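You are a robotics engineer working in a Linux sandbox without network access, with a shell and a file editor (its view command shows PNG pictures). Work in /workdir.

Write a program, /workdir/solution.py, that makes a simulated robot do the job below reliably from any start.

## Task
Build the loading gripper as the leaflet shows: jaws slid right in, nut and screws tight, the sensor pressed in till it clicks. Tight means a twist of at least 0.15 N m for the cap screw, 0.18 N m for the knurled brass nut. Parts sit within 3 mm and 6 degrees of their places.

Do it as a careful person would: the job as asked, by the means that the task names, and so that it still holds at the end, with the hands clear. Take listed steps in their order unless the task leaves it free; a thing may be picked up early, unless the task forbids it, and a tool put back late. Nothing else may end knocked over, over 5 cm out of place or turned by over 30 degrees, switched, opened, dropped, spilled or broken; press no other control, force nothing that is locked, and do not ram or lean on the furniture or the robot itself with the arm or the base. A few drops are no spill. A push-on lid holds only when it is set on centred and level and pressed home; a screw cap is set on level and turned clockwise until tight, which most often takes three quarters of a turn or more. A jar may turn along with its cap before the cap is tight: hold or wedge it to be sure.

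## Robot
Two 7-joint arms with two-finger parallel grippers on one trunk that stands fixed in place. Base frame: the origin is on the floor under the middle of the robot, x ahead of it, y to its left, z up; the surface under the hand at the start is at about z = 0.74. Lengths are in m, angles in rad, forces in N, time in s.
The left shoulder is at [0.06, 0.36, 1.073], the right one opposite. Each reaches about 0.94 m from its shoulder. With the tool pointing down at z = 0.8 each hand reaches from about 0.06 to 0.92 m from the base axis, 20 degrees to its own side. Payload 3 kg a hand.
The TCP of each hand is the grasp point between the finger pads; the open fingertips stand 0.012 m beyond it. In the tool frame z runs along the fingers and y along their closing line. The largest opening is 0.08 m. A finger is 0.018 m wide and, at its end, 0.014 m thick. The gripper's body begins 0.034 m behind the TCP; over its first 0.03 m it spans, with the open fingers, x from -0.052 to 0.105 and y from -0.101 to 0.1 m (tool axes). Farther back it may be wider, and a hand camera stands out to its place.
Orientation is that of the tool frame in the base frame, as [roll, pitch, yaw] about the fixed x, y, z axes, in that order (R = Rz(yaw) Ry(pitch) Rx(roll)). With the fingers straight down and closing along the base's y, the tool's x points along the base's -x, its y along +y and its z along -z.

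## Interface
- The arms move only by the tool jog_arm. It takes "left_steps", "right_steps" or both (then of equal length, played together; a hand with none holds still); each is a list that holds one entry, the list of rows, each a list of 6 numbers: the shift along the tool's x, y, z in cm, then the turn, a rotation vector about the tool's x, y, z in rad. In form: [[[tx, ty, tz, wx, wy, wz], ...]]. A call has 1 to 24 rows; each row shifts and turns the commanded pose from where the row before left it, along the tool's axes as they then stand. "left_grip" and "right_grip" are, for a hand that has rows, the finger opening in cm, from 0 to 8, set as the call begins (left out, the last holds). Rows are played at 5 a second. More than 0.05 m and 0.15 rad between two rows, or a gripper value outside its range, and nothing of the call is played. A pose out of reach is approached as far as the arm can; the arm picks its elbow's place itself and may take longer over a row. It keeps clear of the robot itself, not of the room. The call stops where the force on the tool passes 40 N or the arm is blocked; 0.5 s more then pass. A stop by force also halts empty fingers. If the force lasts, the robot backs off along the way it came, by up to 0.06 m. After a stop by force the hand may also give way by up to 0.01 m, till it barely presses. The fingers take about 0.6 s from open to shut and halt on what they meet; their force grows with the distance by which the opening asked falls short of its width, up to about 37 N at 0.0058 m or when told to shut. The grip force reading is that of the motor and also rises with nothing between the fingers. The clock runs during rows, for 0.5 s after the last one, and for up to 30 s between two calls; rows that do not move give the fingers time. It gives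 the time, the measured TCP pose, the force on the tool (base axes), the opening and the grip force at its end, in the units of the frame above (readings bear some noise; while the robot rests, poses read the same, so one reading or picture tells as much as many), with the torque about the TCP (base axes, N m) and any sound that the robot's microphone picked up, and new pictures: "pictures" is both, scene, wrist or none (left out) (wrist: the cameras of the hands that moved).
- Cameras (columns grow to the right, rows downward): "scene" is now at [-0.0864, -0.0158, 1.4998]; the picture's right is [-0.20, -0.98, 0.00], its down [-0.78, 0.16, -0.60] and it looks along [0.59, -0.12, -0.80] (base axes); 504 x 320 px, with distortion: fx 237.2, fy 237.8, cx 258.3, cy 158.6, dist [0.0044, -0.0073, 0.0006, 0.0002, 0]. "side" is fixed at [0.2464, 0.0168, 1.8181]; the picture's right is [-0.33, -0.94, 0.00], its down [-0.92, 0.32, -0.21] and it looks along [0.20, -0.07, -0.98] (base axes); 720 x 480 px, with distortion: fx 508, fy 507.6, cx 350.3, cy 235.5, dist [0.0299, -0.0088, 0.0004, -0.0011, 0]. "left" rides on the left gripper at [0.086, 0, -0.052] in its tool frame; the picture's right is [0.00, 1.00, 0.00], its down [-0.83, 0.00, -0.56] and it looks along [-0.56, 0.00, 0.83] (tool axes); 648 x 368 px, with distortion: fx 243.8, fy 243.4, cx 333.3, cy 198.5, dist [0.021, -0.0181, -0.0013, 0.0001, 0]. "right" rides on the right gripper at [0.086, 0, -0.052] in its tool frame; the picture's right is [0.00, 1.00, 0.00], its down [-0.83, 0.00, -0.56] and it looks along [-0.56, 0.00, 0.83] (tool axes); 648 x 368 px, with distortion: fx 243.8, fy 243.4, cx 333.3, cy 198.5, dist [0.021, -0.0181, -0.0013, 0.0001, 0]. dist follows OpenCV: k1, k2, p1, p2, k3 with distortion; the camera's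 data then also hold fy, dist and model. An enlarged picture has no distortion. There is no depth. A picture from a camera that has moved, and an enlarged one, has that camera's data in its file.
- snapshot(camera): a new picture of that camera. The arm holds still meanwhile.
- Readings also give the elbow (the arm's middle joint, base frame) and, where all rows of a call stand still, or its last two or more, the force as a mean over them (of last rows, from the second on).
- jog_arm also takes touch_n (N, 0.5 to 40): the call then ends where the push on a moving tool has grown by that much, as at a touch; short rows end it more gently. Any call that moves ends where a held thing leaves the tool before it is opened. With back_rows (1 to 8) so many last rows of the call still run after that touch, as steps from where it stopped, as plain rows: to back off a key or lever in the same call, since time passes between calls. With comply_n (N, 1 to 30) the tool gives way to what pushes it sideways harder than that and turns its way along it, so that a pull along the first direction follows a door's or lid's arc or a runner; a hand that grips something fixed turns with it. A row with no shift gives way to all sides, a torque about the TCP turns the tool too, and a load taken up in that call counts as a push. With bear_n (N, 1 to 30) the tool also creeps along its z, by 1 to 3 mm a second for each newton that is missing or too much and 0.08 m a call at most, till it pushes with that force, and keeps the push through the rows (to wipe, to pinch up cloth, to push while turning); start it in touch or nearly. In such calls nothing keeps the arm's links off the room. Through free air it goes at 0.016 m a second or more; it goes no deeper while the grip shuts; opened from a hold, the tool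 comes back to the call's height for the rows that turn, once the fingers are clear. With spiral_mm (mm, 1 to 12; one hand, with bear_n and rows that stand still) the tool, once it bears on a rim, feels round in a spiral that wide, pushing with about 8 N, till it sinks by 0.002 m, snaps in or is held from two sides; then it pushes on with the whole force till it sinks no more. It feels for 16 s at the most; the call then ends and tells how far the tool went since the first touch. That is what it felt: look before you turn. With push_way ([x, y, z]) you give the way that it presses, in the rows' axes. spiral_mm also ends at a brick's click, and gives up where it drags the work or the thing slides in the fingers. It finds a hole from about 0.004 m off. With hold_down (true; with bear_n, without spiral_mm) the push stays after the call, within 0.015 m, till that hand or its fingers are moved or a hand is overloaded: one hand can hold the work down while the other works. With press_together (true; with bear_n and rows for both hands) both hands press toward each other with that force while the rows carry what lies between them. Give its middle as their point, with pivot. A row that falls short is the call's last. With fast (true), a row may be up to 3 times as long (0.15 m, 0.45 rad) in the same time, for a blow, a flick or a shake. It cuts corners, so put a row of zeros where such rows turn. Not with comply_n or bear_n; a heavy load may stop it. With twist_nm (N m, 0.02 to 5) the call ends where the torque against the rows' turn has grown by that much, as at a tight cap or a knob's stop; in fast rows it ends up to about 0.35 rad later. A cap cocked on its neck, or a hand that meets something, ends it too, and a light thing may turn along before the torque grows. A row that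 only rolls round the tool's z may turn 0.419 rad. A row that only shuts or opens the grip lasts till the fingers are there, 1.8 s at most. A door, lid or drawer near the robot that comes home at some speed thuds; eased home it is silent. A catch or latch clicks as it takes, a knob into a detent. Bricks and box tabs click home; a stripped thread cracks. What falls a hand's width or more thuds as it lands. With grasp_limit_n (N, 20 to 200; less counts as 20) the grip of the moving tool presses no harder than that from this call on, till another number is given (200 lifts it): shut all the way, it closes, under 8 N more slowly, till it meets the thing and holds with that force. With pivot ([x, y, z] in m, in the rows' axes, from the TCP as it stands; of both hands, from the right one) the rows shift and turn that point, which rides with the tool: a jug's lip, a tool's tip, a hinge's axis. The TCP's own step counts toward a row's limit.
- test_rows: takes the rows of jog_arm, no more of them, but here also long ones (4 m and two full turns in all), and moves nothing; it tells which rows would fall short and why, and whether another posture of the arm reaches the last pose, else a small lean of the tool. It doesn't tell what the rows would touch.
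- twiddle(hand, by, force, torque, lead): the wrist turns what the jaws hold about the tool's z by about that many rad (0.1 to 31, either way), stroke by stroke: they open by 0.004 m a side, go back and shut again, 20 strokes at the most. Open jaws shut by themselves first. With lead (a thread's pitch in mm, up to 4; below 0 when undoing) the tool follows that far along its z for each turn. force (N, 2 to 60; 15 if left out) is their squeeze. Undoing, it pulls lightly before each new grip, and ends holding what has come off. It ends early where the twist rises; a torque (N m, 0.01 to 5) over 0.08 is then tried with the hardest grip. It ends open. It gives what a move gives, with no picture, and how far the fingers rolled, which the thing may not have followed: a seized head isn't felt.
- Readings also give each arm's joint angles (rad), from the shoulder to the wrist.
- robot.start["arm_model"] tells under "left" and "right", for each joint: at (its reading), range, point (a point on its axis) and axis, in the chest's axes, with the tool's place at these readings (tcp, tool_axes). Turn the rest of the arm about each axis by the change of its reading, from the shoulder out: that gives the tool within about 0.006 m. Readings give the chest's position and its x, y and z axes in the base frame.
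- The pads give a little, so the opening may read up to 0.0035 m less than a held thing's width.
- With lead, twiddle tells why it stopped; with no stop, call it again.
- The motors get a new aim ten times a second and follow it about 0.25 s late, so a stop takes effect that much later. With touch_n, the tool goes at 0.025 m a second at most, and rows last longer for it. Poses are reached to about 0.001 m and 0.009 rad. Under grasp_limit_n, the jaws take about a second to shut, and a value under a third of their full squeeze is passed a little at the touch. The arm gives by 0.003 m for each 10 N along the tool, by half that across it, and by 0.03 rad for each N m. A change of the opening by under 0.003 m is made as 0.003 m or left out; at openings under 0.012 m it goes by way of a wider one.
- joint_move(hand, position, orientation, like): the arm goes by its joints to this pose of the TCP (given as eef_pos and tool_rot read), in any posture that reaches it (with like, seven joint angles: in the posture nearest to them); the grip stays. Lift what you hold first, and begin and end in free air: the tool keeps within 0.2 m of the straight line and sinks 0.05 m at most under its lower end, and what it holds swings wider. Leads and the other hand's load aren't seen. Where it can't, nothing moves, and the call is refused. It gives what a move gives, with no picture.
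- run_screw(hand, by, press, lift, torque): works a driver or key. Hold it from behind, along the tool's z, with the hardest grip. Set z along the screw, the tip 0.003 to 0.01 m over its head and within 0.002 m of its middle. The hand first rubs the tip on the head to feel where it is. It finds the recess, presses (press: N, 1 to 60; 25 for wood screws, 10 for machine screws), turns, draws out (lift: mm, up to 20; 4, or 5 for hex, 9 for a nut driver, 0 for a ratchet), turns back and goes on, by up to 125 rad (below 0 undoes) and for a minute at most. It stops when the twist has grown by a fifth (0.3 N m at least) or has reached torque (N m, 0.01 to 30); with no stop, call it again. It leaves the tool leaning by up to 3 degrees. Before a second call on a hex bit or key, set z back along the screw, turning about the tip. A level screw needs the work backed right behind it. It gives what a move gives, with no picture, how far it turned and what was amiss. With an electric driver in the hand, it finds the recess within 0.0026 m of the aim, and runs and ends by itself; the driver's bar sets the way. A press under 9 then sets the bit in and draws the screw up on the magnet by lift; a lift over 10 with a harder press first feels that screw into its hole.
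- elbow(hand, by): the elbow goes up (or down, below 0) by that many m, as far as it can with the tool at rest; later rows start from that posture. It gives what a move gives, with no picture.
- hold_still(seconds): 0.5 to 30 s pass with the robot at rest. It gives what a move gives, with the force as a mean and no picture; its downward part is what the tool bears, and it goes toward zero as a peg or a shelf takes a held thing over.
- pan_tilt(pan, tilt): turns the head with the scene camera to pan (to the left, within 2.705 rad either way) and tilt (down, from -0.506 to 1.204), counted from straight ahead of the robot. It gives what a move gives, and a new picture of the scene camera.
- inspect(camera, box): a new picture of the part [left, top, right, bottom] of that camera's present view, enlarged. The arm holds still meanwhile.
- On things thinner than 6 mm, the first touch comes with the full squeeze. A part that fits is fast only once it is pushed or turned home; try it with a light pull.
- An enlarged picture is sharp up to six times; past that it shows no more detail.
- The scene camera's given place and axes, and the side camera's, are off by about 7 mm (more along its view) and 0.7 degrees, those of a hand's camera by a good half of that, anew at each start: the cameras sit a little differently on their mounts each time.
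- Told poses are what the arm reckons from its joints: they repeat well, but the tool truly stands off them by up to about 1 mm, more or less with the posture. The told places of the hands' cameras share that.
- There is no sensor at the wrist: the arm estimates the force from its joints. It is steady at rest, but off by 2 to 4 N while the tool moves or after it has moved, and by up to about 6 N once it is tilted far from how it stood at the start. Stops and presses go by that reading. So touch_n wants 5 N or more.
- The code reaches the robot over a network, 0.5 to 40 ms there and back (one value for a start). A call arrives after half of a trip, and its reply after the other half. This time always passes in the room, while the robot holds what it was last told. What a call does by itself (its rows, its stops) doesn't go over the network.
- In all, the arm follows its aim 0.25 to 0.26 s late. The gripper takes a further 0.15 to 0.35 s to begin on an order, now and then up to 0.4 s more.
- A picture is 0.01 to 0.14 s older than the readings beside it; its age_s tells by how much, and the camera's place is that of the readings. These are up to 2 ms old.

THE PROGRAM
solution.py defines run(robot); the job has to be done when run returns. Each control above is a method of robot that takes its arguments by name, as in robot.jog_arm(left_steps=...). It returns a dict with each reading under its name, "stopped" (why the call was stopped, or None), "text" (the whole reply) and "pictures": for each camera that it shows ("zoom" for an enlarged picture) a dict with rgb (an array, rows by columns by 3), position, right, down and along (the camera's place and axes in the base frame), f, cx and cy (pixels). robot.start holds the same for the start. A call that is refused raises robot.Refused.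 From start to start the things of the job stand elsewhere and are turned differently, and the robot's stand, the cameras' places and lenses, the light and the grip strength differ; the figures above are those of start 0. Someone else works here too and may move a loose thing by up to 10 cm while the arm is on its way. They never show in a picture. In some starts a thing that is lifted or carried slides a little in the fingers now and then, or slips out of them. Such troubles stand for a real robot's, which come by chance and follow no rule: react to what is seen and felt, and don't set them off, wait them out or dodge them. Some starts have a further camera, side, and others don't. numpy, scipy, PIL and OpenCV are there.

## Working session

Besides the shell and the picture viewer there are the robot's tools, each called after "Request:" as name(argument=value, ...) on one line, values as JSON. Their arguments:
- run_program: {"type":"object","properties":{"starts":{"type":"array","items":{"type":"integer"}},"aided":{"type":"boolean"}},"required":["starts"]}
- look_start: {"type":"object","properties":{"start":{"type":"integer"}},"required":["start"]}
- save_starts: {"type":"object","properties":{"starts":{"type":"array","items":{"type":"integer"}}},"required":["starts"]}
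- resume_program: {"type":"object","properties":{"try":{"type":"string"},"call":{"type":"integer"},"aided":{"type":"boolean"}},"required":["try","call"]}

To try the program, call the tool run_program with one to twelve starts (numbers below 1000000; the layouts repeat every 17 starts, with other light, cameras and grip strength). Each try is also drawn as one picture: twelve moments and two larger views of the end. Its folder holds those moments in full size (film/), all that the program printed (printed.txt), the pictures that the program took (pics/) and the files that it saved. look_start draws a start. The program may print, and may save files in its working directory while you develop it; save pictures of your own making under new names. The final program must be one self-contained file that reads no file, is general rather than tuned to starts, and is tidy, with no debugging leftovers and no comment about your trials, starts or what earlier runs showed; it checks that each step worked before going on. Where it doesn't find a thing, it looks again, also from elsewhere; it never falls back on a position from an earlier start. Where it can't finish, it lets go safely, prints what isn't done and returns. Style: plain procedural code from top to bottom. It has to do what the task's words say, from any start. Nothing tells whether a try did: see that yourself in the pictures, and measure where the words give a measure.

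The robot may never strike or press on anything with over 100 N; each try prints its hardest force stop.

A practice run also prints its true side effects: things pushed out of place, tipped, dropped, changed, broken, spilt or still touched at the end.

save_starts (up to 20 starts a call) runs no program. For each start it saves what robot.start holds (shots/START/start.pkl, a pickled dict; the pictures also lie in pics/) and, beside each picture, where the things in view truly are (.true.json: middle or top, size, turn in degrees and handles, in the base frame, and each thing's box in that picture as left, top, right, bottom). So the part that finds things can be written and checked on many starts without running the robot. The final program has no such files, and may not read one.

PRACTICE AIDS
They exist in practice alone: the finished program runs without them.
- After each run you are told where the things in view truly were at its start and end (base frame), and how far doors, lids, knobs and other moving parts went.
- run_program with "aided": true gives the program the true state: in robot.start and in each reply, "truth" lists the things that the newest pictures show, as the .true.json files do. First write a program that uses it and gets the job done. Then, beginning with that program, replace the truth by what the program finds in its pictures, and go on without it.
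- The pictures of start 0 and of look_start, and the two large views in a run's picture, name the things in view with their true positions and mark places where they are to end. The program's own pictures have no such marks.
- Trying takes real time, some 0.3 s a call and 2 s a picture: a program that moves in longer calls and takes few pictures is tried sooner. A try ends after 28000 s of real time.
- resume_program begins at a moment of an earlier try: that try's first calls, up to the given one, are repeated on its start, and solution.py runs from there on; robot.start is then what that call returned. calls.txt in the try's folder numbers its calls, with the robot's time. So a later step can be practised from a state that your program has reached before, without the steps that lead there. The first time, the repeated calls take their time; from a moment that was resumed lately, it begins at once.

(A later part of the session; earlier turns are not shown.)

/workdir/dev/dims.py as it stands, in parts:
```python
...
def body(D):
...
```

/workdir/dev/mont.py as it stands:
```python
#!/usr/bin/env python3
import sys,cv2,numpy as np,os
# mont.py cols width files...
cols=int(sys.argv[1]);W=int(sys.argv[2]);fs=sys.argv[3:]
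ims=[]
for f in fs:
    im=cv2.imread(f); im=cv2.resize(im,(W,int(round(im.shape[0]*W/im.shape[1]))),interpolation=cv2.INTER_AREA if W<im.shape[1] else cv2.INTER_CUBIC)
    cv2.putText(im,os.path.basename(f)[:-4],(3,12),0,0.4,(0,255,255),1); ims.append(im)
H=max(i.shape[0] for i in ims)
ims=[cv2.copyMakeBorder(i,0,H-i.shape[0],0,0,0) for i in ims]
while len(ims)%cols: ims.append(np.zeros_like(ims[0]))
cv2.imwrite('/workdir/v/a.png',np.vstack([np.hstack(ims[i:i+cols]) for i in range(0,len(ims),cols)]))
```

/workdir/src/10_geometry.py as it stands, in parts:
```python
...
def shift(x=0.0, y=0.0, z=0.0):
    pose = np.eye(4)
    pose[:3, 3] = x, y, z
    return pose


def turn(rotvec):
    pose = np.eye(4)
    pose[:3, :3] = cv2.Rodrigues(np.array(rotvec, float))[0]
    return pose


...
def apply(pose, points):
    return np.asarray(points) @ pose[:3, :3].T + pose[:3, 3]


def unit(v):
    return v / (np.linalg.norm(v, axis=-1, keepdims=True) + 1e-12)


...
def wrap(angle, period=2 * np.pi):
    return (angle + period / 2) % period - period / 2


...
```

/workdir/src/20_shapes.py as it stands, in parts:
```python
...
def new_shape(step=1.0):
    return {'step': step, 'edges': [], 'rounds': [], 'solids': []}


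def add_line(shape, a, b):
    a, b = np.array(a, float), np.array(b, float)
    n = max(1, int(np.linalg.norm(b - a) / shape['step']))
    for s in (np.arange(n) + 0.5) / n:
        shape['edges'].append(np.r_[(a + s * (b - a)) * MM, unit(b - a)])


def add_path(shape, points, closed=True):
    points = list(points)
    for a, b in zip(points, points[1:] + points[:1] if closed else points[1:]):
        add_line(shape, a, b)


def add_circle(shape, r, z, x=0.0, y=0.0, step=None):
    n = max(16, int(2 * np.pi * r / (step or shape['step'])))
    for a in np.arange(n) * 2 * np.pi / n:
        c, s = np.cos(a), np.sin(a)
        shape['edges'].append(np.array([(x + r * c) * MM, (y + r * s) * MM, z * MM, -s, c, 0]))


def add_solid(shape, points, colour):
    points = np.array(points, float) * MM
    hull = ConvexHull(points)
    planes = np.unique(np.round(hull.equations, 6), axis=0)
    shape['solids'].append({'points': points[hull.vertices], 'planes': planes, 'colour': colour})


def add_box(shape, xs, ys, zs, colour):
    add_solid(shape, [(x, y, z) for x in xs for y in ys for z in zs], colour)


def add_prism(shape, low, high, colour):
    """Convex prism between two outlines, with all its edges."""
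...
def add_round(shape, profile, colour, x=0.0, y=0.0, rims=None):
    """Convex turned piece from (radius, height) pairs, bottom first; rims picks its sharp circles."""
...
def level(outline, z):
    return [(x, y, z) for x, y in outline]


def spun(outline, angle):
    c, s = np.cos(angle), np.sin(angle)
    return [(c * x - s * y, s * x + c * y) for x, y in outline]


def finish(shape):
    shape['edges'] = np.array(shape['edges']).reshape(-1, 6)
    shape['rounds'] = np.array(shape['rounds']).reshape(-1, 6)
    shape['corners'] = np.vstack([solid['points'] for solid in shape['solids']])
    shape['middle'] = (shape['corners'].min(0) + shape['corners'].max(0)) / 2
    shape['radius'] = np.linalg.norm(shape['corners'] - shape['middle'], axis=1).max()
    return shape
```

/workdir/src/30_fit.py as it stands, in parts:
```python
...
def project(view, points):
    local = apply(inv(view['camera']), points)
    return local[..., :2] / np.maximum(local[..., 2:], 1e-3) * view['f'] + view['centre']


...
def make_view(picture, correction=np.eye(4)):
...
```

```bash
cd /workdir; cat > src/25_parts.py <<'E'


def chuck_shape():
    """The round body; z = 0 is the floor of its slots, x runs out along one of them."""
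    shape = new_shape(2.0)
    add_round(shape, [(76, -7.6), (76, -0.8), (75.2, 0)], 'slate', rims=[0, 1])
    add_round(shape, [(64, -46), (64, -8)], 'slate', rims=[])
    add_round(shape, [(7, 0), (7, 49.5), (6, 50.5)], 'steel', rims=[1])
    add_round(shape, [(4, 50.5), (4, 62.1), (3, 63.1)], 'steel', rims=[2])
    for k in range(3):
        for half, inner, z0, z1 in ((13.7, 20.5, 0, 7.05), (9.6, 17.3, 7.05, 14.1)):
            a = np.arcsin(half / 63.9)
            arc = [(63.9 * np.cos(t), 63.9 * np.sin(t)) for t in np.linspace(a, 120 * DEG - a, 25)]
            outline = spun([(inner, half)] + arc + spun([(inner, -half)], 120 * DEG), k * 120 * DEG)
            add_solid(shape, level(outline[::2], z0) + level(outline[::2], z1)
                      + level([outline[1], outline[-2]], z0) + level([outline[1], outline[-2]], z1), 'slate')
            add_path(shape, level(outline, z0))
            if z0:
                add_path(shape, level(outline, z1))
            for corner in outline[:2] + outline[-2:]:
                add_line(shape, corner + (z0,), corner + (z1,))
    return finish(shape)


def holder_shape():
    """The sensor's socket; x points away from the body."""
    shape = new_shape()
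    add_round(shape, [(11, 0), (11, 53.2), (10.2, 54)], 'slate', rims=[1])
    add_circle(shape, 7.6, 54)
    add_circle(shape, 6.3, 52.7)
    return finish(shape)


def plate_shape():
    """The base plate with the socket's arm, in the socket's axes."""
    shape = new_shape(3.0)
    outline = [(x - 101.5, y) for x, y in spun([(69, 69), (-69, 69), (-69, -69), (69, -69)], -120 * DEG)]
    add_prism(shape, level(outline, 0), level(outline, 10), 'slate')
    add_box(shape, (-40, 0), (-7, 7), (0, 17), 'slate')
    return finish(shape)


def sleeve_shape(radius, height, colour):
    shape = new_shape()
    add_round(shape, [(radius - 1.2, 0), (radius, 1.2), (radius, height - 1.2), (radius - 1.2, height)], colour)
    for z, into in ((0, 1.2), (height, -1.2)):
        add_circle(shape, 8.55, z)
        add_circle(shape, 7.35, z + into)
    shape['solids'] = []
    for k in range(10):
        add_solid(shape, [(r * np.cos(a), r * np.sin(a), z) for a in (2 * k + np.arange(3)) * 18 * DEG
                          for r, z in ((7.45, 1.2), (8.65, 0), (radius - 1.2, 0), (radius, 1.2), (radius, height - 1.2),
                                       (radius - 1.2, height), (8.65, height), (7.45, height - 1.2))
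                          if r > 9 or a != (2 * k + 1) * 18 * DEG], colour)
    return finish(shape)


def nut_shape():
    shape = new_shape()
    add_round(shape, [(12.5, 0), (13.3, 1), (13.3, 11), (12.5, 12)], 'brass', rims=[0, 3])
    add_circle(shape, 4.85, 0)
    add_circle(shape, 4.85, 12)
    return finish(shape)


def star_shape():
    shape = new_shape()
    add_round(shape, [(11.5, 0), (11.5, 13)], 'steel')
    add_circle(shape, 7.6, 0)
    add_circle(shape, 7.6, 13)
    for k in range(3):
        outline = spun([(9, 5.3), (43.4, 4.2), (45.1, 2.1), (45.1, -2.1), (43.4, -4.2), (9, -5.3)], k * 120 * DEG)
        add_prism(shape, level(outline, 0), level(outline, 5.2), 'steel')
    return finish(shape)


def jaw_shape():
    """x runs from the nose to the end with the pin."""
    shape = new_shape()
    for half, nose, z0, z1 in ((12.8, 11.3, 0, 6.1), (9.05, 7, 6.1, 27)):
        outline = [(26, half), (-22, half), (-26, nose), (-26, -nose), (-22, -half), (26, -half)]
        add_prism(shape, level(outline, z0), level(outline, z1), 'steel')
    add_circle(shape, 4, 27, x=6, step=0.5)
    add_round(shape, [(3, 27), (3, 32.7), (1.7, 34)], 'steel', x=19)
    return finish(shape)


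def finger_shape():
    """The origin lies under the screw hole, x runs from the upright to the pin hole."""
    shape = new_shape()
    outline = [(20, 0), (20, 9.5), (-16.9, 9.5), (-16.9, 39.6), (-20.9, 50), (-26, 50), (-26, 0)]
    for y in (-11, 11):
        add_path(shape, [(x, y, z) for x, z in outline])
    for x, z in outline:
        add_line(shape, (x, -11, z), (x, 11, z))
    add_box(shape, (-26, 20), (-11, 11), (0, 9.5), 'red')
    add_solid(shape, [(x, y, z) for x, z in outline[3:] + [(-16.9, 0)] for y in (-11, 11)], 'red')
    pad = [(-26, 9.1), (-27.4, 9.1), (-27.4, -9.1), (-26, -9.1)]
    add_prism(shape, level(pad, 34.3), level(pad, 49.3), 'steel')
    for z in (0, 9.5):
        add_circle(shape, 4.45, z, step=0.6)
        add_circle(shape, 3.3, z, x=13, step=0.6)
    return finish(shape)


def screw_shape():
    shape = new_shape(0.5)
    add_round(shape, [(2.7, 0), (3.9, 1.3), (3.9, 17)], 'black', rims=[0])
    add_round(shape, [(6.5, 17), (6.5, 25)], 'black')
    return finish(shape)


def sensor_shape():
    shape = new_shape(0.7)
    add_round(shape, [(4.4, 0), (6, 1.5), (6, 21.1)], 'steel', rims=[0, 1])
    add_round(shape, [(9.5, 21.1), (9.5, 25.1)], 'steel')
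    add_round(shape, [(7.9, 25.1), (7.9, 43.6), (5.2, 46)], 'green', rims=[0, 2])
    return finish(shape)


RACK_TOP = 28
SCREW_HOLES = (-65, -25, 15)
SENSOR_HOLE = 62


def rack_shape():
    shape = new_shape(2.0)
    outline = [(85, 20), (-85, 20), (-85, -20), (85, -20)]
    add_prism(shape, level(outline, 0), level(outline, RACK_TOP), 'wood')
    for x in SCREW_HOLES:
        add_circle(shape, 4.26, RACK_TOP, x=x, step=0.6)
    add_circle(shape, 6.5, RACK_TOP, x=SENSOR_HOLE, step=0.6)
    return finish(shape)


def key_shape():
    """The hex key upright in its stand."""
    shape = new_shape(2.0)
    outline = [(25, 25), (-25, 25), (-25, -25), (25, -25)]
    add_prism(shape, level(outline, 0), level(outline, 40), 'steel')
    add_round(shape, [(3.1, 40), (3.1, 93)], 'black', rims=[])
    outline = [(35, 8.5), (-35, 8.5), (-35, -8.5), (35, -8.5)]
    add_prism(shape, level(outline, 93.5), level(outline, 110.5), 'orange')
    return finish(shape)


def leaflet_shape():
    """The origin is the middle of its lower edge, x points behind it."""
    shape = new_shape(5.0)
    add_solid(shape, [(x, y, z) for x, z in ((0, 0), (125, 270), (190, 0)) for y in (-218, 218)], 'paper')
    add_path(shape, [(125, -218, 270), (0, -218, 0), (0, 218, 0), (125, 218, 270)], closed=False)
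    return finish(shape)


SHAPES = {'chuck': chuck_shape(), 'holder': holder_shape(), 'plate': plate_shape(), 'rack': rack_shape(),
          'key': key_shape(), 'leaflet': leaflet_shape(), 'ring': sleeve_shape(16, 24, 'bronze'),
          'buffer': sleeve_shape(13, 14, 'blue'), 'nut': nut_shape(), 'star': star_shape(), 'jaw': jaw_shape(),
          'finger': finger_shape(), 'screw': screw_shape(), 'sensor': sensor_shape()}
E
cat > src/40_arm.py <<'E'


# ---------------------------------------------------------------- the arms

HANDS = ('left', 'right')
SIDE = {'left': 1, 'right': -1}
DOWN = np.diag([-1.0, 1.0, -1.0, 1.0])
STILL = [0.0] * 6
state = {}


class Trouble(Exception):
    """A step went wrong in a way that another go may mend."""


def call(name, **arguments):
    reply = getattr(state['robot'], name)(**arguments)
    if 'left_eef_pos' in reply:
        state['now'] = reply
    return reply


def reading(hand, name):
    return np.array(state['now'][f'{hand}_{name}'])


def tool(hand):
    pose = shift(*reading(hand, 'eef_pos'))
    pose[:3, :3] = Rotation.from_euler('xyz', reading(hand, 'tool_rot')).as_matrix()
    return pose


def chain(hand, joints):
    """Tool poses, joint axes and joint places for rows of joint angles."""
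    model = state['start']['arm_model'][hand]
    frame = np.tile(np.array(state['start']['chest axes']).T, (len(joints), 1, 1))
    origin = np.tile(state['start']['chest position'], (len(joints), 1))
    axes, places = [], []
    for axis, point, angle in zip(unit(np.array(model['axis'])), np.array(model['point']), (joints - model['at']).T):
        axes.append(frame @ axis)
        places.append(frame @ point + origin)
        skew = np.cross(np.eye(3), axis)
        frame = frame @ (np.eye(3) + np.sin(angle)[:, None, None] * skew + (1 - np.cos(angle))[:, None, None] * (skew @ skew))
        origin = places[-1] - frame @ point
    poses = np.tile(np.eye(4), (len(joints), 1, 1))
    poses[:, :3, :3] = frame @ np.array(model['tool_axes']).T
    poses[:, :3, 3] = frame @ model['tcp'] + origin
    return poses, np.stack(axes, 1), np.stack(places, 1)


def joint_range(hand):
    low, high = np.array(state['start']['arm_model'][hand]['range']).T
    low[3] = 0.62  # short of the stretched elbow
    return low, high


def postures(hand, poses, seeds=None):
    """Elbow-up joint angles for the poses, and how far each stays from the joints' ends (below 0: out of reach)."""
    low, high = joint_range(hand)
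    if seeds is None:
        shoulder = chain(hand, np.zeros((1, 7)))[2][0, 0]
        wrist = poses[:, :3, 3] - 0.2 * poses[:, :3, 2] - shoulder
        bearing = np.arctan2(wrist[:, 1], wrist[:, 0])
        upright = Rotation.from_rotvec(unit(np.cross(poses[:, :3, 2], -Z))
                                       * np.arccos(np.clip(-poses[:, 2, 2], -1, 1))[:, None]).apply(poses[:, :3, 1])
        roll = SIDE[hand] * (np.arctan2(-upright[:, 0], upright[:, 1]) - bearing)
        seeds = np.tile([0, 0.3, 0, 1.9, 0, 0.95, 0], (len(poses), 1))
        seeds[:, 0] = -SIDE[hand] * bearing
        seeds[:, 6] = wrap(roll - (low[6] + high[6]) / 2) + (low[6] + high[6]) / 2
    joints = np.clip(seeds, low, high)
    for i in range(40):
        now, axes, places = chain(hand, joints)
        spin = Rotation.from_matrix(poses[:, :3, :3] @ now[:, :3, :3].transpose(0, 2, 1)).as_rotvec()
        miss = np.c_[poses[:, :3, 3] - now[:, :3, 3], 0.3 * spin]
        slopes = np.concatenate([np.cross(axes, now[:, None, :3, 3] - places), 0.3 * axes], 2)
        inverse = slopes @ np.linalg.inv(slopes.transpose(0, 2, 1) @ slopes + 1e-4 * np.eye(6))
        wish = np.maximum(low + 0.5 - joints, 0) - np.maximum(joints - high + 0.5, 0) - joints * [0, 0, 0.2, 0, 0.04, 0, 0]
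        wish = wish[..., None] * (i < 30)
        step = (inverse @ (miss[..., None] - slopes.transpose(0, 2, 1) @ wish) + wish)[..., 0]
        joints = np.clip(joints + step / np.maximum(1, np.abs(step).max(1, keepdims=True) / 0.35), low, high)
    margin = np.minimum(joints - low, high - joints).min(1)
    return joints, np.where(np.linalg.norm(miss, axis=1) < 1 * MM, margin, -1.0)


def jog(hand, rows, opening=None, **options):
    """Plays rows of (shift in m, turn in rad) until one is stopped."""
    if opening is not None:
        options[f'{hand}_grip'] = float(np.clip(opening * 100, 0, 8))
    rows = (np.array(rows, float) * [100, 100, 100, 1, 1, 1]).tolist()
    for i in range(0, len(rows), 24):
        reply = call('jog_arm', **{f'{hand}_steps': [rows[i:i + 24]]}, **options)
        if reply['stopped'] or 'out of reach' in reply['text']:
            break
    return reply


def rows_to(start, target, speed):
    """Rows along a straight line at about this speed (m/s)."""
    six = gap(start, target)
    n = max(1, int(np.ceil(max(np.linalg.norm(six[:3]) / min(speed / 5, 0.048), np.linalg.norm(six[3:]) / 0.14))))
    return [np.r_[turn(-six[3:] * i / n)[:3, :3] @ six[:3], six[3:]] / n for i in range(n)]


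def move(hand, target, speed=0.15, **options):
    return jog(hand, rows_to(tool(hand), target, speed), **options)


def raised(pose, height):
    return shift(z=height) @ pose


def joint_move(hand, pose, joints):
    angles = Rotation.from_matrix(pose[:3, :3]).as_euler('xyz')
    return call('joint_move', hand=hand, position=pose[:3, 3].tolist(), orientation=angles.tolist(), like=joints.tolist())


# ---------------------------------------------------------------- the hand cameras

def hand_camera(hand, pose=None):
    """The unenlarged view from this tool pose, without a picture."""
    picture = state['start']['pictures'][hand]
    return {'camera': (tool(hand) if pose is None else pose) @ state['mount'][hand], 'f': picture['f'],
            'centre': np.array([picture['cx'], picture['cy']]), 'size': np.array(picture['rgb'].shape[1::-1])}


def photograph(hand, box):
    picture = call('inspect', camera=hand, box=[int(round(edge)) for edge in box])['pictures']['zoom']
    view = make_view(picture)
    view.update(hand=hand, tool=tool(hand), opening=float(reading(hand, 'width')), camera=tool(hand) @ state['mount'][hand])
    return view


def zoom_on(hand, points, margin):
    """An enlarged picture that holds these points with a margin (m) round them."""
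    whole = hand_camera(hand)
    pixels = project(whole, points)
    pad = margin * whole['f'] / np.linalg.norm(np.mean(points, 0) - whole['camera'][:3, 3])
    low = np.clip(pixels.min(0) - pad, 0, whole['size'])
    high = np.clip(pixels.max(0) + pad, 0, whole['size'])
    half = whole['size'] / 2 * np.clip(((high - low) / whole['size']).max(), 1 / 6, 1)
    middle = np.clip((low + high) / 2, half, whole['size'] - half)
    return photograph(hand, np.r_[middle - half, middle + half])


def begin(robot):
    state.update(robot=robot, start=robot.start, now=robot.start, table=0.74, things=[], mount={}, held={})
    for hand in HANDS:
        state['mount'][hand] = inv(tool(hand)) @ make_view(robot.start['pictures'][hand])['camera']
E
cat > dev/build.sh <<'E'
#!/bin/bash
# build.sh [dev files...]: joins the sources into solution.py
cd /workdir; cat src/[0-9]*.py "$@" > solution.py; python3 -c "import ast;ast.parse(open('/workdir/solution.py').read())"
E
chmod +x dev/build.sh
cat > dev/e2.py <<'E'

import pickle,time
def run(robot):
    begin(robot); out=[]; truth={}
    def go(hand,pose):
        q,m=postures(hand,pose[None]); r=joint_move(hand,pose,q[0])
    def shot(hand,box,tag):
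        r=call('inspect',camera=hand,box=box); pic=r['pictures']['zoom']
        for t in r.get('truth',[]): truth[(t['name'],tuple(t['centre']))]=t
        out.append(dict(pic=pic,hand=hand,tool=tool(hand),mount=state['mount'][hand],tag=tag))
    for hand in HANDS: go(hand,shift(0.42,0.45*SIDE[hand],1.1)@DOWN)
    for hand in HANDS:
        s=SIDE[hand]
        for x,pitch in((0.47,22),(0.66,12)):
            go(hand,shift(x,0.24*s,1.11)@turn([0,pitch*DEG,0])@DOWN)
            shot(hand,[130,35,535,265],'survey')
        go(hand,shift(0.42,0.45*SIDE[hand],1.1)@DOWN)
    pickle.dump((out,list(truth.values())),open('survey.pkl','wb'))
E
dev/build.sh dev/e2.py
```

```text
(no output)
```

Request:
run_program(starts=[0,2,7,8,10,14], aided=true)

```text
start 0: the program ran to its end; ended at 17 s after 12 calls; force stops 0; side effects: none; picture: runs/011_start0/film.png
truly, at the start (base frame, m): base jaw middle [0.61, 0.056, 0.757], turned 103.0 degrees; gripper finger middle [0.346, 0.01, 0.765], turned -73.0 degrees; base jaw middle [0.527, 0.054, 0.757], turned 45.0 degrees; gripper finger middle [0.441, 0.242, 0.765], turned -120.0 degrees; base jaw middle [0.513, 0.163, 0.757], turned -36.0 degrees; gripper finger middle [0.522, 0.292, 0.765], turned -138.0 degrees; bronze ring middle [0.522, -0.184, 0.752], turned 47.0 degrees; blue buffer middle [0.384, 0.171, 0.747], turned -87.0 degrees; pusher star middle [0.42, -0.188, 0.747], turned -148.0 degrees; cap screw middle [0.588, -0.203, 0.745], turned 140.0 degrees; cap screw middle [0.414, -0.303, 0.745], turned 37.0 degrees; cap screw middle [0.562, -0.339, 0.745], turned 153.0 degrees; knurled brass nut middle [0.442, -0.463, 0.746], turned 117.0 degrees; green sensor middle [0.565, -0.5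, 0.749], turned 10.0 degrees; cross-handled hex key middle [0.652, -0.345, 0.798], turned -83.0 degrees; screw rack middle [0.51, -0.34, 0.754], turned -90.0 degrees
truly, at the end (base frame, m): base jaw middle [0.61, 0.056, 0.757], turned 103.0 degrees; gripper finger middle [0.346, 0.01, 0.765], turned -73.0 degrees; base jaw middle [0.527, 0.054, 0.757], turned 45.0 degrees; gripper finger middle [0.441, 0.242, 0.765], turned -120.0 degrees; base jaw middle [0.513, 0.163, 0.757], turned -36.0 degrees; gripper finger middle [0.522, 0.292, 0.765], turned -138.0 degrees; bronze ring middle [0.522, -0.184, 0.752], turned 47.0 degrees; blue buffer middle [0.384, 0.171, 0.747], turned -87.0 degrees; pusher star middle [0.42, -0.188, 0.747], turned -148.0 degrees; cap screw middle [0.588, -0.203, 0.745], turned 140.0 degrees; cap screw middle [0.414, -0.303, 0.745], turned 37.0 degrees; cap screw middle [0.562, -0.339, 0.745], turned 153.0 degrees; knurled brass nut middle [0.442, -0.463, 0.746], turned 117.0 degrees; green sensor middle [0.565, -0.5, 0.749], turned 10.0 degrees; cross-handled hex key middle [0.652, -0.345, 0.798], turned -83.0 degrees; screw rack middle [0.51, -0.34, 0.754], turned -90.0 degrees

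start 2: the program ran to its end; ended at 17 s after 12 calls; force stops 0; side effects: none; picture: runs/011_start2/film.png
truly, at the start (base frame, m): base jaw middle [0.441, 0.103, 0.757], turned -15.0 degrees; gripper finger middle [0.641, 0.115, 0.765], turned -172.0 degrees; base jaw middle [0.428, 0.168, 0.757], turned -25.0 degrees; gripper finger middle [0.425, 0.287, 0.765], turned -16.0 degrees; base jaw middle [0.548, 0.266, 0.757], turned -43.0 degrees; gripper finger middle [0.319, 0.264, 0.765], turned 126.0 degrees; bronze ring middle [0.295, 0.073, 0.752], turned -139.0 degrees; blue buffer middle [0.532, 0.122, 0.747], turned 102.0 degrees; pusher star middle [0.326, -0.278, 0.747], turned 58.0 degrees; cap screw middle [0.379, -0.053, 0.745], turned -105.0 degrees; cap screw middle [0.39, -0.121, 0.745], turned 19.0 degrees; cap screw middle [0.568, -0.284, 0.745], turned 99.0 degrees; knurled brass nut middle [0.405, -0.391, 0.746], turned 74.0 degrees; green sensor middle [0.46, -0.352, 0.771], turned -90.0 degrees; cross-handled hex key middle [0.633, -0.251, 0.798], turned -115.0 degrees; screw rack middle [0.46, -0.29, 0.754], turned -90.0 degrees
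truly, at the end (base frame, m): base jaw middle [0.441, 0.103, 0.757], turned -15.0 degrees; gripper finger middle [0.641, 0.115, 0.765], turned -172.0 degrees; base jaw middle [0.428, 0.168, 0.757], turned -25.0 degrees; gripper finger middle [0.425, 0.287, 0.765], turned -16.0 degrees; base jaw middle [0.548, 0.266, 0.757], turned -43.0 degrees; gripper finger middle [0.319, 0.264, 0.765], turned 126.0 degrees; bronze ring middle [0.295, 0.073, 0.752], turned -139.0 degrees; blue buffer middle [0.532, 0.122, 0.747], turned 102.0 degrees; pusher star middle [0.326, -0.278, 0.747], turned 58.0 degrees; cap screw middle [0.379, -0.053, 0.745], turned -105.0 degrees; cap screw middle [0.39, -0.121, 0.745], turned 19.0 degrees; cap screw middle [0.568, -0.284, 0.745], turned 99.0 degrees; knurled brass nut middle [0.405, -0.391, 0.746], turned 74.0 degrees; green sensor middle [0.46, -0.352, 0.771], turned -90.0 degrees; screw rack middle [0.46, -0.29, 0.754], turned -90.0 degrees; cross-handled hex key middle [0.633, -0.251, 0.798], turned -115.0 degrees

start 7: the program ran to its end; ended at 16 s after 12 calls; force stops 0; side effects: none; picture: runs/011_start7/film.png
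truly, at the start (base frame, m): base jaw middle [0.778, 0.149, 0.757], turned -39.0 degrees; gripper finger middle [0.626, 0.246, 0.765], turned -164.0 degrees; base jaw middle [0.531, 0.305, 0.757], turned 83.0 degrees; gripper finger middle [0.766, 0.359, 0.765], turned 120.0 degrees; base jaw middle [0.657, 0.342, 0.757], turned -134.0 degrees; gripper finger middle [0.644, 0.144, 0.765], turned -9.0 degrees; bronze ring middle [0.456, 0.174, 0.752], turned -116.0 degrees; blue buffer middle [0.805, 0.23, 0.747], turned -144.0 degrees; pusher star middle [0.487, 0.085, 0.747], turned 107.0 degrees; cap screw middle [0.66, -0.123, 0.745], turned 105.0 degrees; cap screw middle [0.497, -0.127, 0.745], turned 141.0 degrees; cap screw middle [0.613, -0.151, 0.745], turned 66.0 degrees; knurled brass nut middle [0.489, -0.336, 0.746], turned 8.0 degrees; green sensor middle [0.549, -0.308, 0.749], turned 123.0 degrees; screw rack middle [0.527, -0.159, 0.754], turned -106.0 degrees; cross-handled hex key middle [0.796, -0.147, 0.798], turned -79.0 degrees
truly, at the end (base frame, m): base jaw middle [0.778, 0.149, 0.757], turned -39.0 degrees; gripper finger middle [0.626, 0.246, 0.765], turned -164.0 degrees; base jaw middle [0.531, 0.305, 0.757], turned 83.0 degrees; gripper finger middle [0.766, 0.359, 0.765], turned 120.0 degrees; base jaw middle [0.657, 0.342, 0.757], turned -134.0 degrees; gripper finger middle [0.644, 0.144, 0.765], turned -9.0 degrees; bronze ring middle [0.456, 0.174, 0.752], turned -116.0 degrees; blue buffer middle [0.805, 0.23, 0.747], turned -144.0 degrees; pusher star middle [0.487, 0.085, 0.747], turned 107.0 degrees; cap screw middle [0.66, -0.123, 0.745], turned 105.0 degrees; cap screw middle [0.497, -0.127, 0.745], turned 141.0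 degrees; cap screw middle [0.613, -0.151, 0.745], turned 66.0 degrees; knurled brass nut middle [0.489, -0.336, 0.746], turned 8.0 degrees; green sensor middle [0.549, -0.308, 0.749], turned 123.0 degrees; plated sleeve middle [0.525, -0.66, 0.769], turned -16.0 degrees; plated sleeve middle [0.597, -0.66, 0.769], turned 95.0 degrees

start 8: the program ran to its end; ended at 16 s after 12 calls; force stops 0; side effects: none; picture: runs/011_start8/film.png
truly, at the start (base frame, m): base jaw middle [0.626, 0.256, 0.757], turned -42.0 degrees; gripper finger middle [0.538, 0.435, 0.765], turned -135.0 degrees; base jaw middle [0.718, 0.33, 0.757], turned 149.0 degrees; gripper finger middle [0.606, 0.077, 0.765], turned -167.0 degrees; base jaw middle [0.811, 0.437, 0.757], turned 122.0 degrees; gripper finger middle [0.603, 0.335, 0.765], turned 97.0 degrees; bronze ring middle [0.722, 0.265, 0.752], turned -158.0 degrees; blue buffer middle [0.722, 0.497, 0.747], turned -33.0 degrees; pusher star middle [0.67, -0.044, 0.747], turned -90.0 degrees; cap screw middle [0.632, -0.169, 0.745], turned 103.0 degrees; cap screw middle [0.543, -0.118, 0.763], turned -88.0 degrees; cap screw middle [0.756, -0.174, 0.745], turned -175.0 degrees; knurled brass nut middle [0.645, -0.371, 0.746], turned -25.0 degrees; green sensor middle [0.694, -0.165, 0.749], turned 69.0 degrees; cross-handled hex key middle [0.836, -0.196, 0.798], turned -81.0 degrees; screw rack middle [0.544, -0.143, 0.754], turned -88.0 degrees
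truly, at the end (base frame, m): base jaw middle [0.626, 0.256, 0.757], turned -42.0 degrees; gripper finger middle [0.538, 0.435, 0.765], turned -135.0 degrees; base jaw middle [0.718, 0.33, 0.757], turned 149.0 degrees; gripper finger middle [0.606, 0.077, 0.765], turned -167.0 degrees; base jaw middle [0.811, 0.437, 0.757], turned 122.0 degrees; gripper finger middle [0.603, 0.335, 0.765], turned 97.0 degrees; bronze ring middle [0.722, 0.265, 0.752], turned -158.0 degrees; blue buffer middle [0.722, 0.497, 0.747], turned -33.0 degrees; pusher star middle [0.67, -0.044, 0.747], turned -90.0 degrees; cap screw middle [0.632, -0.169, 0.745], turned 103.0 degrees; cap screw middle [0.543, -0.118, 0.763], turned -88.0 degrees; cap screw middle [0.756, -0.174, 0.745], turned -175.0 degrees; knurled brass nut middle [0.645, -0.371, 0.746], turned -25.0 degrees; green sensor middle [0.694, -0.165, 0.749], turned 69.0 degrees; plated sleeve middle [0.575, -0.61, 0.769], turned -16.0 degrees; plated sleeve middle [0.575, -0.68, 0.769], turned -53.0 degrees

start 10: the program ran to its end; ended at 17 s after 12 calls; force stops 0; side effects: none; picture: runs/011_start10/film.png
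truly, at the start (base frame, m): base jaw middle [0.579, 0.121, 0.757], turned 106.0 degrees; gripper finger middle [0.472, 0.133, 0.765], turned -101.0 degrees; base jaw middle [0.545, 0.241, 0.757], turned 180.0 degrees; gripper finger middle [0.447, 0.35, 0.765], turned 141.0 degrees; base jaw middle [0.413, 0.229, 0.757], turned -14.0 degrees; gripper finger middle [0.655, 0.385, 0.765], turned 123.0 degrees; bronze ring middle [0.302, 0.058, 0.752], turned 31.0 degrees; blue buffer middle [0.326, 0.147, 0.747], turned 20.0 degrees; pusher star middle [0.338, -0.073, 0.747], turned -35.0 degrees; cap screw middle [0.342, 0.001, 0.745], turned 157.0 degrees; cap screw middle [0.474, -0.158, 0.763], turned -79.0 degrees; cap screw middle [0.365, -0.268, 0.746], turned 178.0 degrees; knurled brass nut middle [0.364, -0.178, 0.746], turned -123.0 degrees; green sensor middle [0.451, -0.321, 0.749], turned 161.0 degrees; cross-handled hex key middle [0.638, -0.225, 0.798], turned -80.0 degrees; screw rack middle [0.479, -0.182, 0.754], turned -79.0 degrees
truly, at the end (base frame, m): base jaw middle [0.579, 0.121, 0.757], turned 106.0 degrees; gripper finger middle [0.472, 0.133, 0.765], turned -101.0 degrees; base jaw middle [0.545, 0.241, 0.757], turned 180.0 degrees; gripper finger middle [0.447, 0.35, 0.765], turned 141.0 degrees; base jaw middle [0.413, 0.229, 0.757], turned -14.0 degrees; gripper finger middle [0.655, 0.385, 0.765], turned 123.0 degrees; bronze ring middle [0.302, 0.058, 0.752], turned 31.0 degrees; blue buffer middle [0.326, 0.147, 0.747], turned 20.0 degrees; pusher star middle [0.338, -0.073, 0.747], turned -35.0 degrees; cap screw middle [0.342, 0.001, 0.745], turned 157.0 degrees; cap screw middle [0.474, -0.158, 0.763], turned -79.0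 degrees; cap screw middle [0.365, -0.268, 0.746], turned 178.0 degrees; knurled brass nut middle [0.364, -0.178, 0.746], turned -123.0 degrees; green sensor middle [0.451, -0.321, 0.749], turned 161.0 degrees; cross-handled hex key middle [0.638, -0.225, 0.798], turned -80.0 degrees; plated sleeve middle [0.447, -0.71, 0.769], turned 95.0 degrees

start 14: the program ran to its end; ended at 16 s after 12 calls; force stops 0; side effects: none; picture: runs/011_start14/film.png
truly, at the start (base frame, m): base jaw middle [0.679, 0.237, 0.757], turned 152.0 degrees; gripper finger middle [0.703, 0.123, 0.765], turned 79.0 degrees; base jaw middle [0.64, 0.338, 0.757], turned -52.0 degrees; gripper finger middle [0.725, 0.181, 0.765], turned -2.0 degrees; base jaw middle [0.749, 0.345, 0.757], turned -51.0 degrees; gripper finger middle [0.447, 0.091, 0.765], turned -141.0 degrees; bronze ring middle [0.545, 0.219, 0.752], turned -79.0 degrees; blue buffer middle [0.438, 0.263, 0.747], turned 5.0 degrees; pusher star middle [0.454, -0.004, 0.747], turned 31.0 degrees; cap screw middle [0.599, -0.071, 0.745], turned -140.0 degrees; cap screw middle [0.406, -0.105, 0.745], turned 151.0 degrees; cap screw middle [0.495, -0.104, 0.745], turned -129.0 degrees; knurled brass nut middle [0.459, -0.197, 0.746], turned 48.0 degrees; green sensor middle [0.668, -0.307, 0.749], turned 35.0 degrees; cross-handled hex key middle [0.712, -0.098, 0.798], turned -57.0 degrees; screw rack middle [0.56, -0.19, 0.754], turned -90.0 degrees
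truly, at the end (base frame, m): base jaw middle [0.679, 0.237, 0.757], turned 152.0 degrees; gripper finger middle [0.703, 0.123, 0.765], turned 79.0 degrees; base jaw middle [0.64, 0.338, 0.757], turned -52.0 degrees; gripper finger middle [0.725, 0.181, 0.765], turned -2.0 degrees; base jaw middle [0.749, 0.345, 0.757], turned -51.0 degrees; gripper finger middle [0.447, 0.091, 0.765], turned -141.0 degrees; bronze ring middle [0.545, 0.219, 0.752], turned -79.0 degrees; blue buffer middle [0.438, 0.263, 0.747], turned 5.0 degrees; pusher star middle [0.454, -0.004, 0.747], turned 31.0 degrees; cap screw middle [0.599, -0.071, 0.745], turned -140.0 degrees; cap screw middle [0.406, -0.105, 0.745], turned 151.0 degrees; cap screw middle [0.495, -0.104, 0.745], turned -129.0 degrees; knurled brass nut middle [0.459, -0.197, 0.746], turned 48.0 degrees; green sensor middle [0.668, -0.307, 0.749], turned 35.0 degrees; plated sleeve middle [0.475, -0.61, 0.769], turned -16.0 degrees; plated sleeve middle [0.547, -0.61, 0.769], turned 95.0 degrees
```

```bash
cd /workdir; ls runs; dev/mont.py 4 400 $(for r in $(ls -d runs/* | tail -6| head -4); do ls $r/pics/*zoom.png; done)
```

```text
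002_start0
003_start0
004_start0
005_start0
006_start0
007_start0
008_start0
009_start0
010_start0
011_start0
011_start10
011_start14
011_start2
011_start7
011_start8
```

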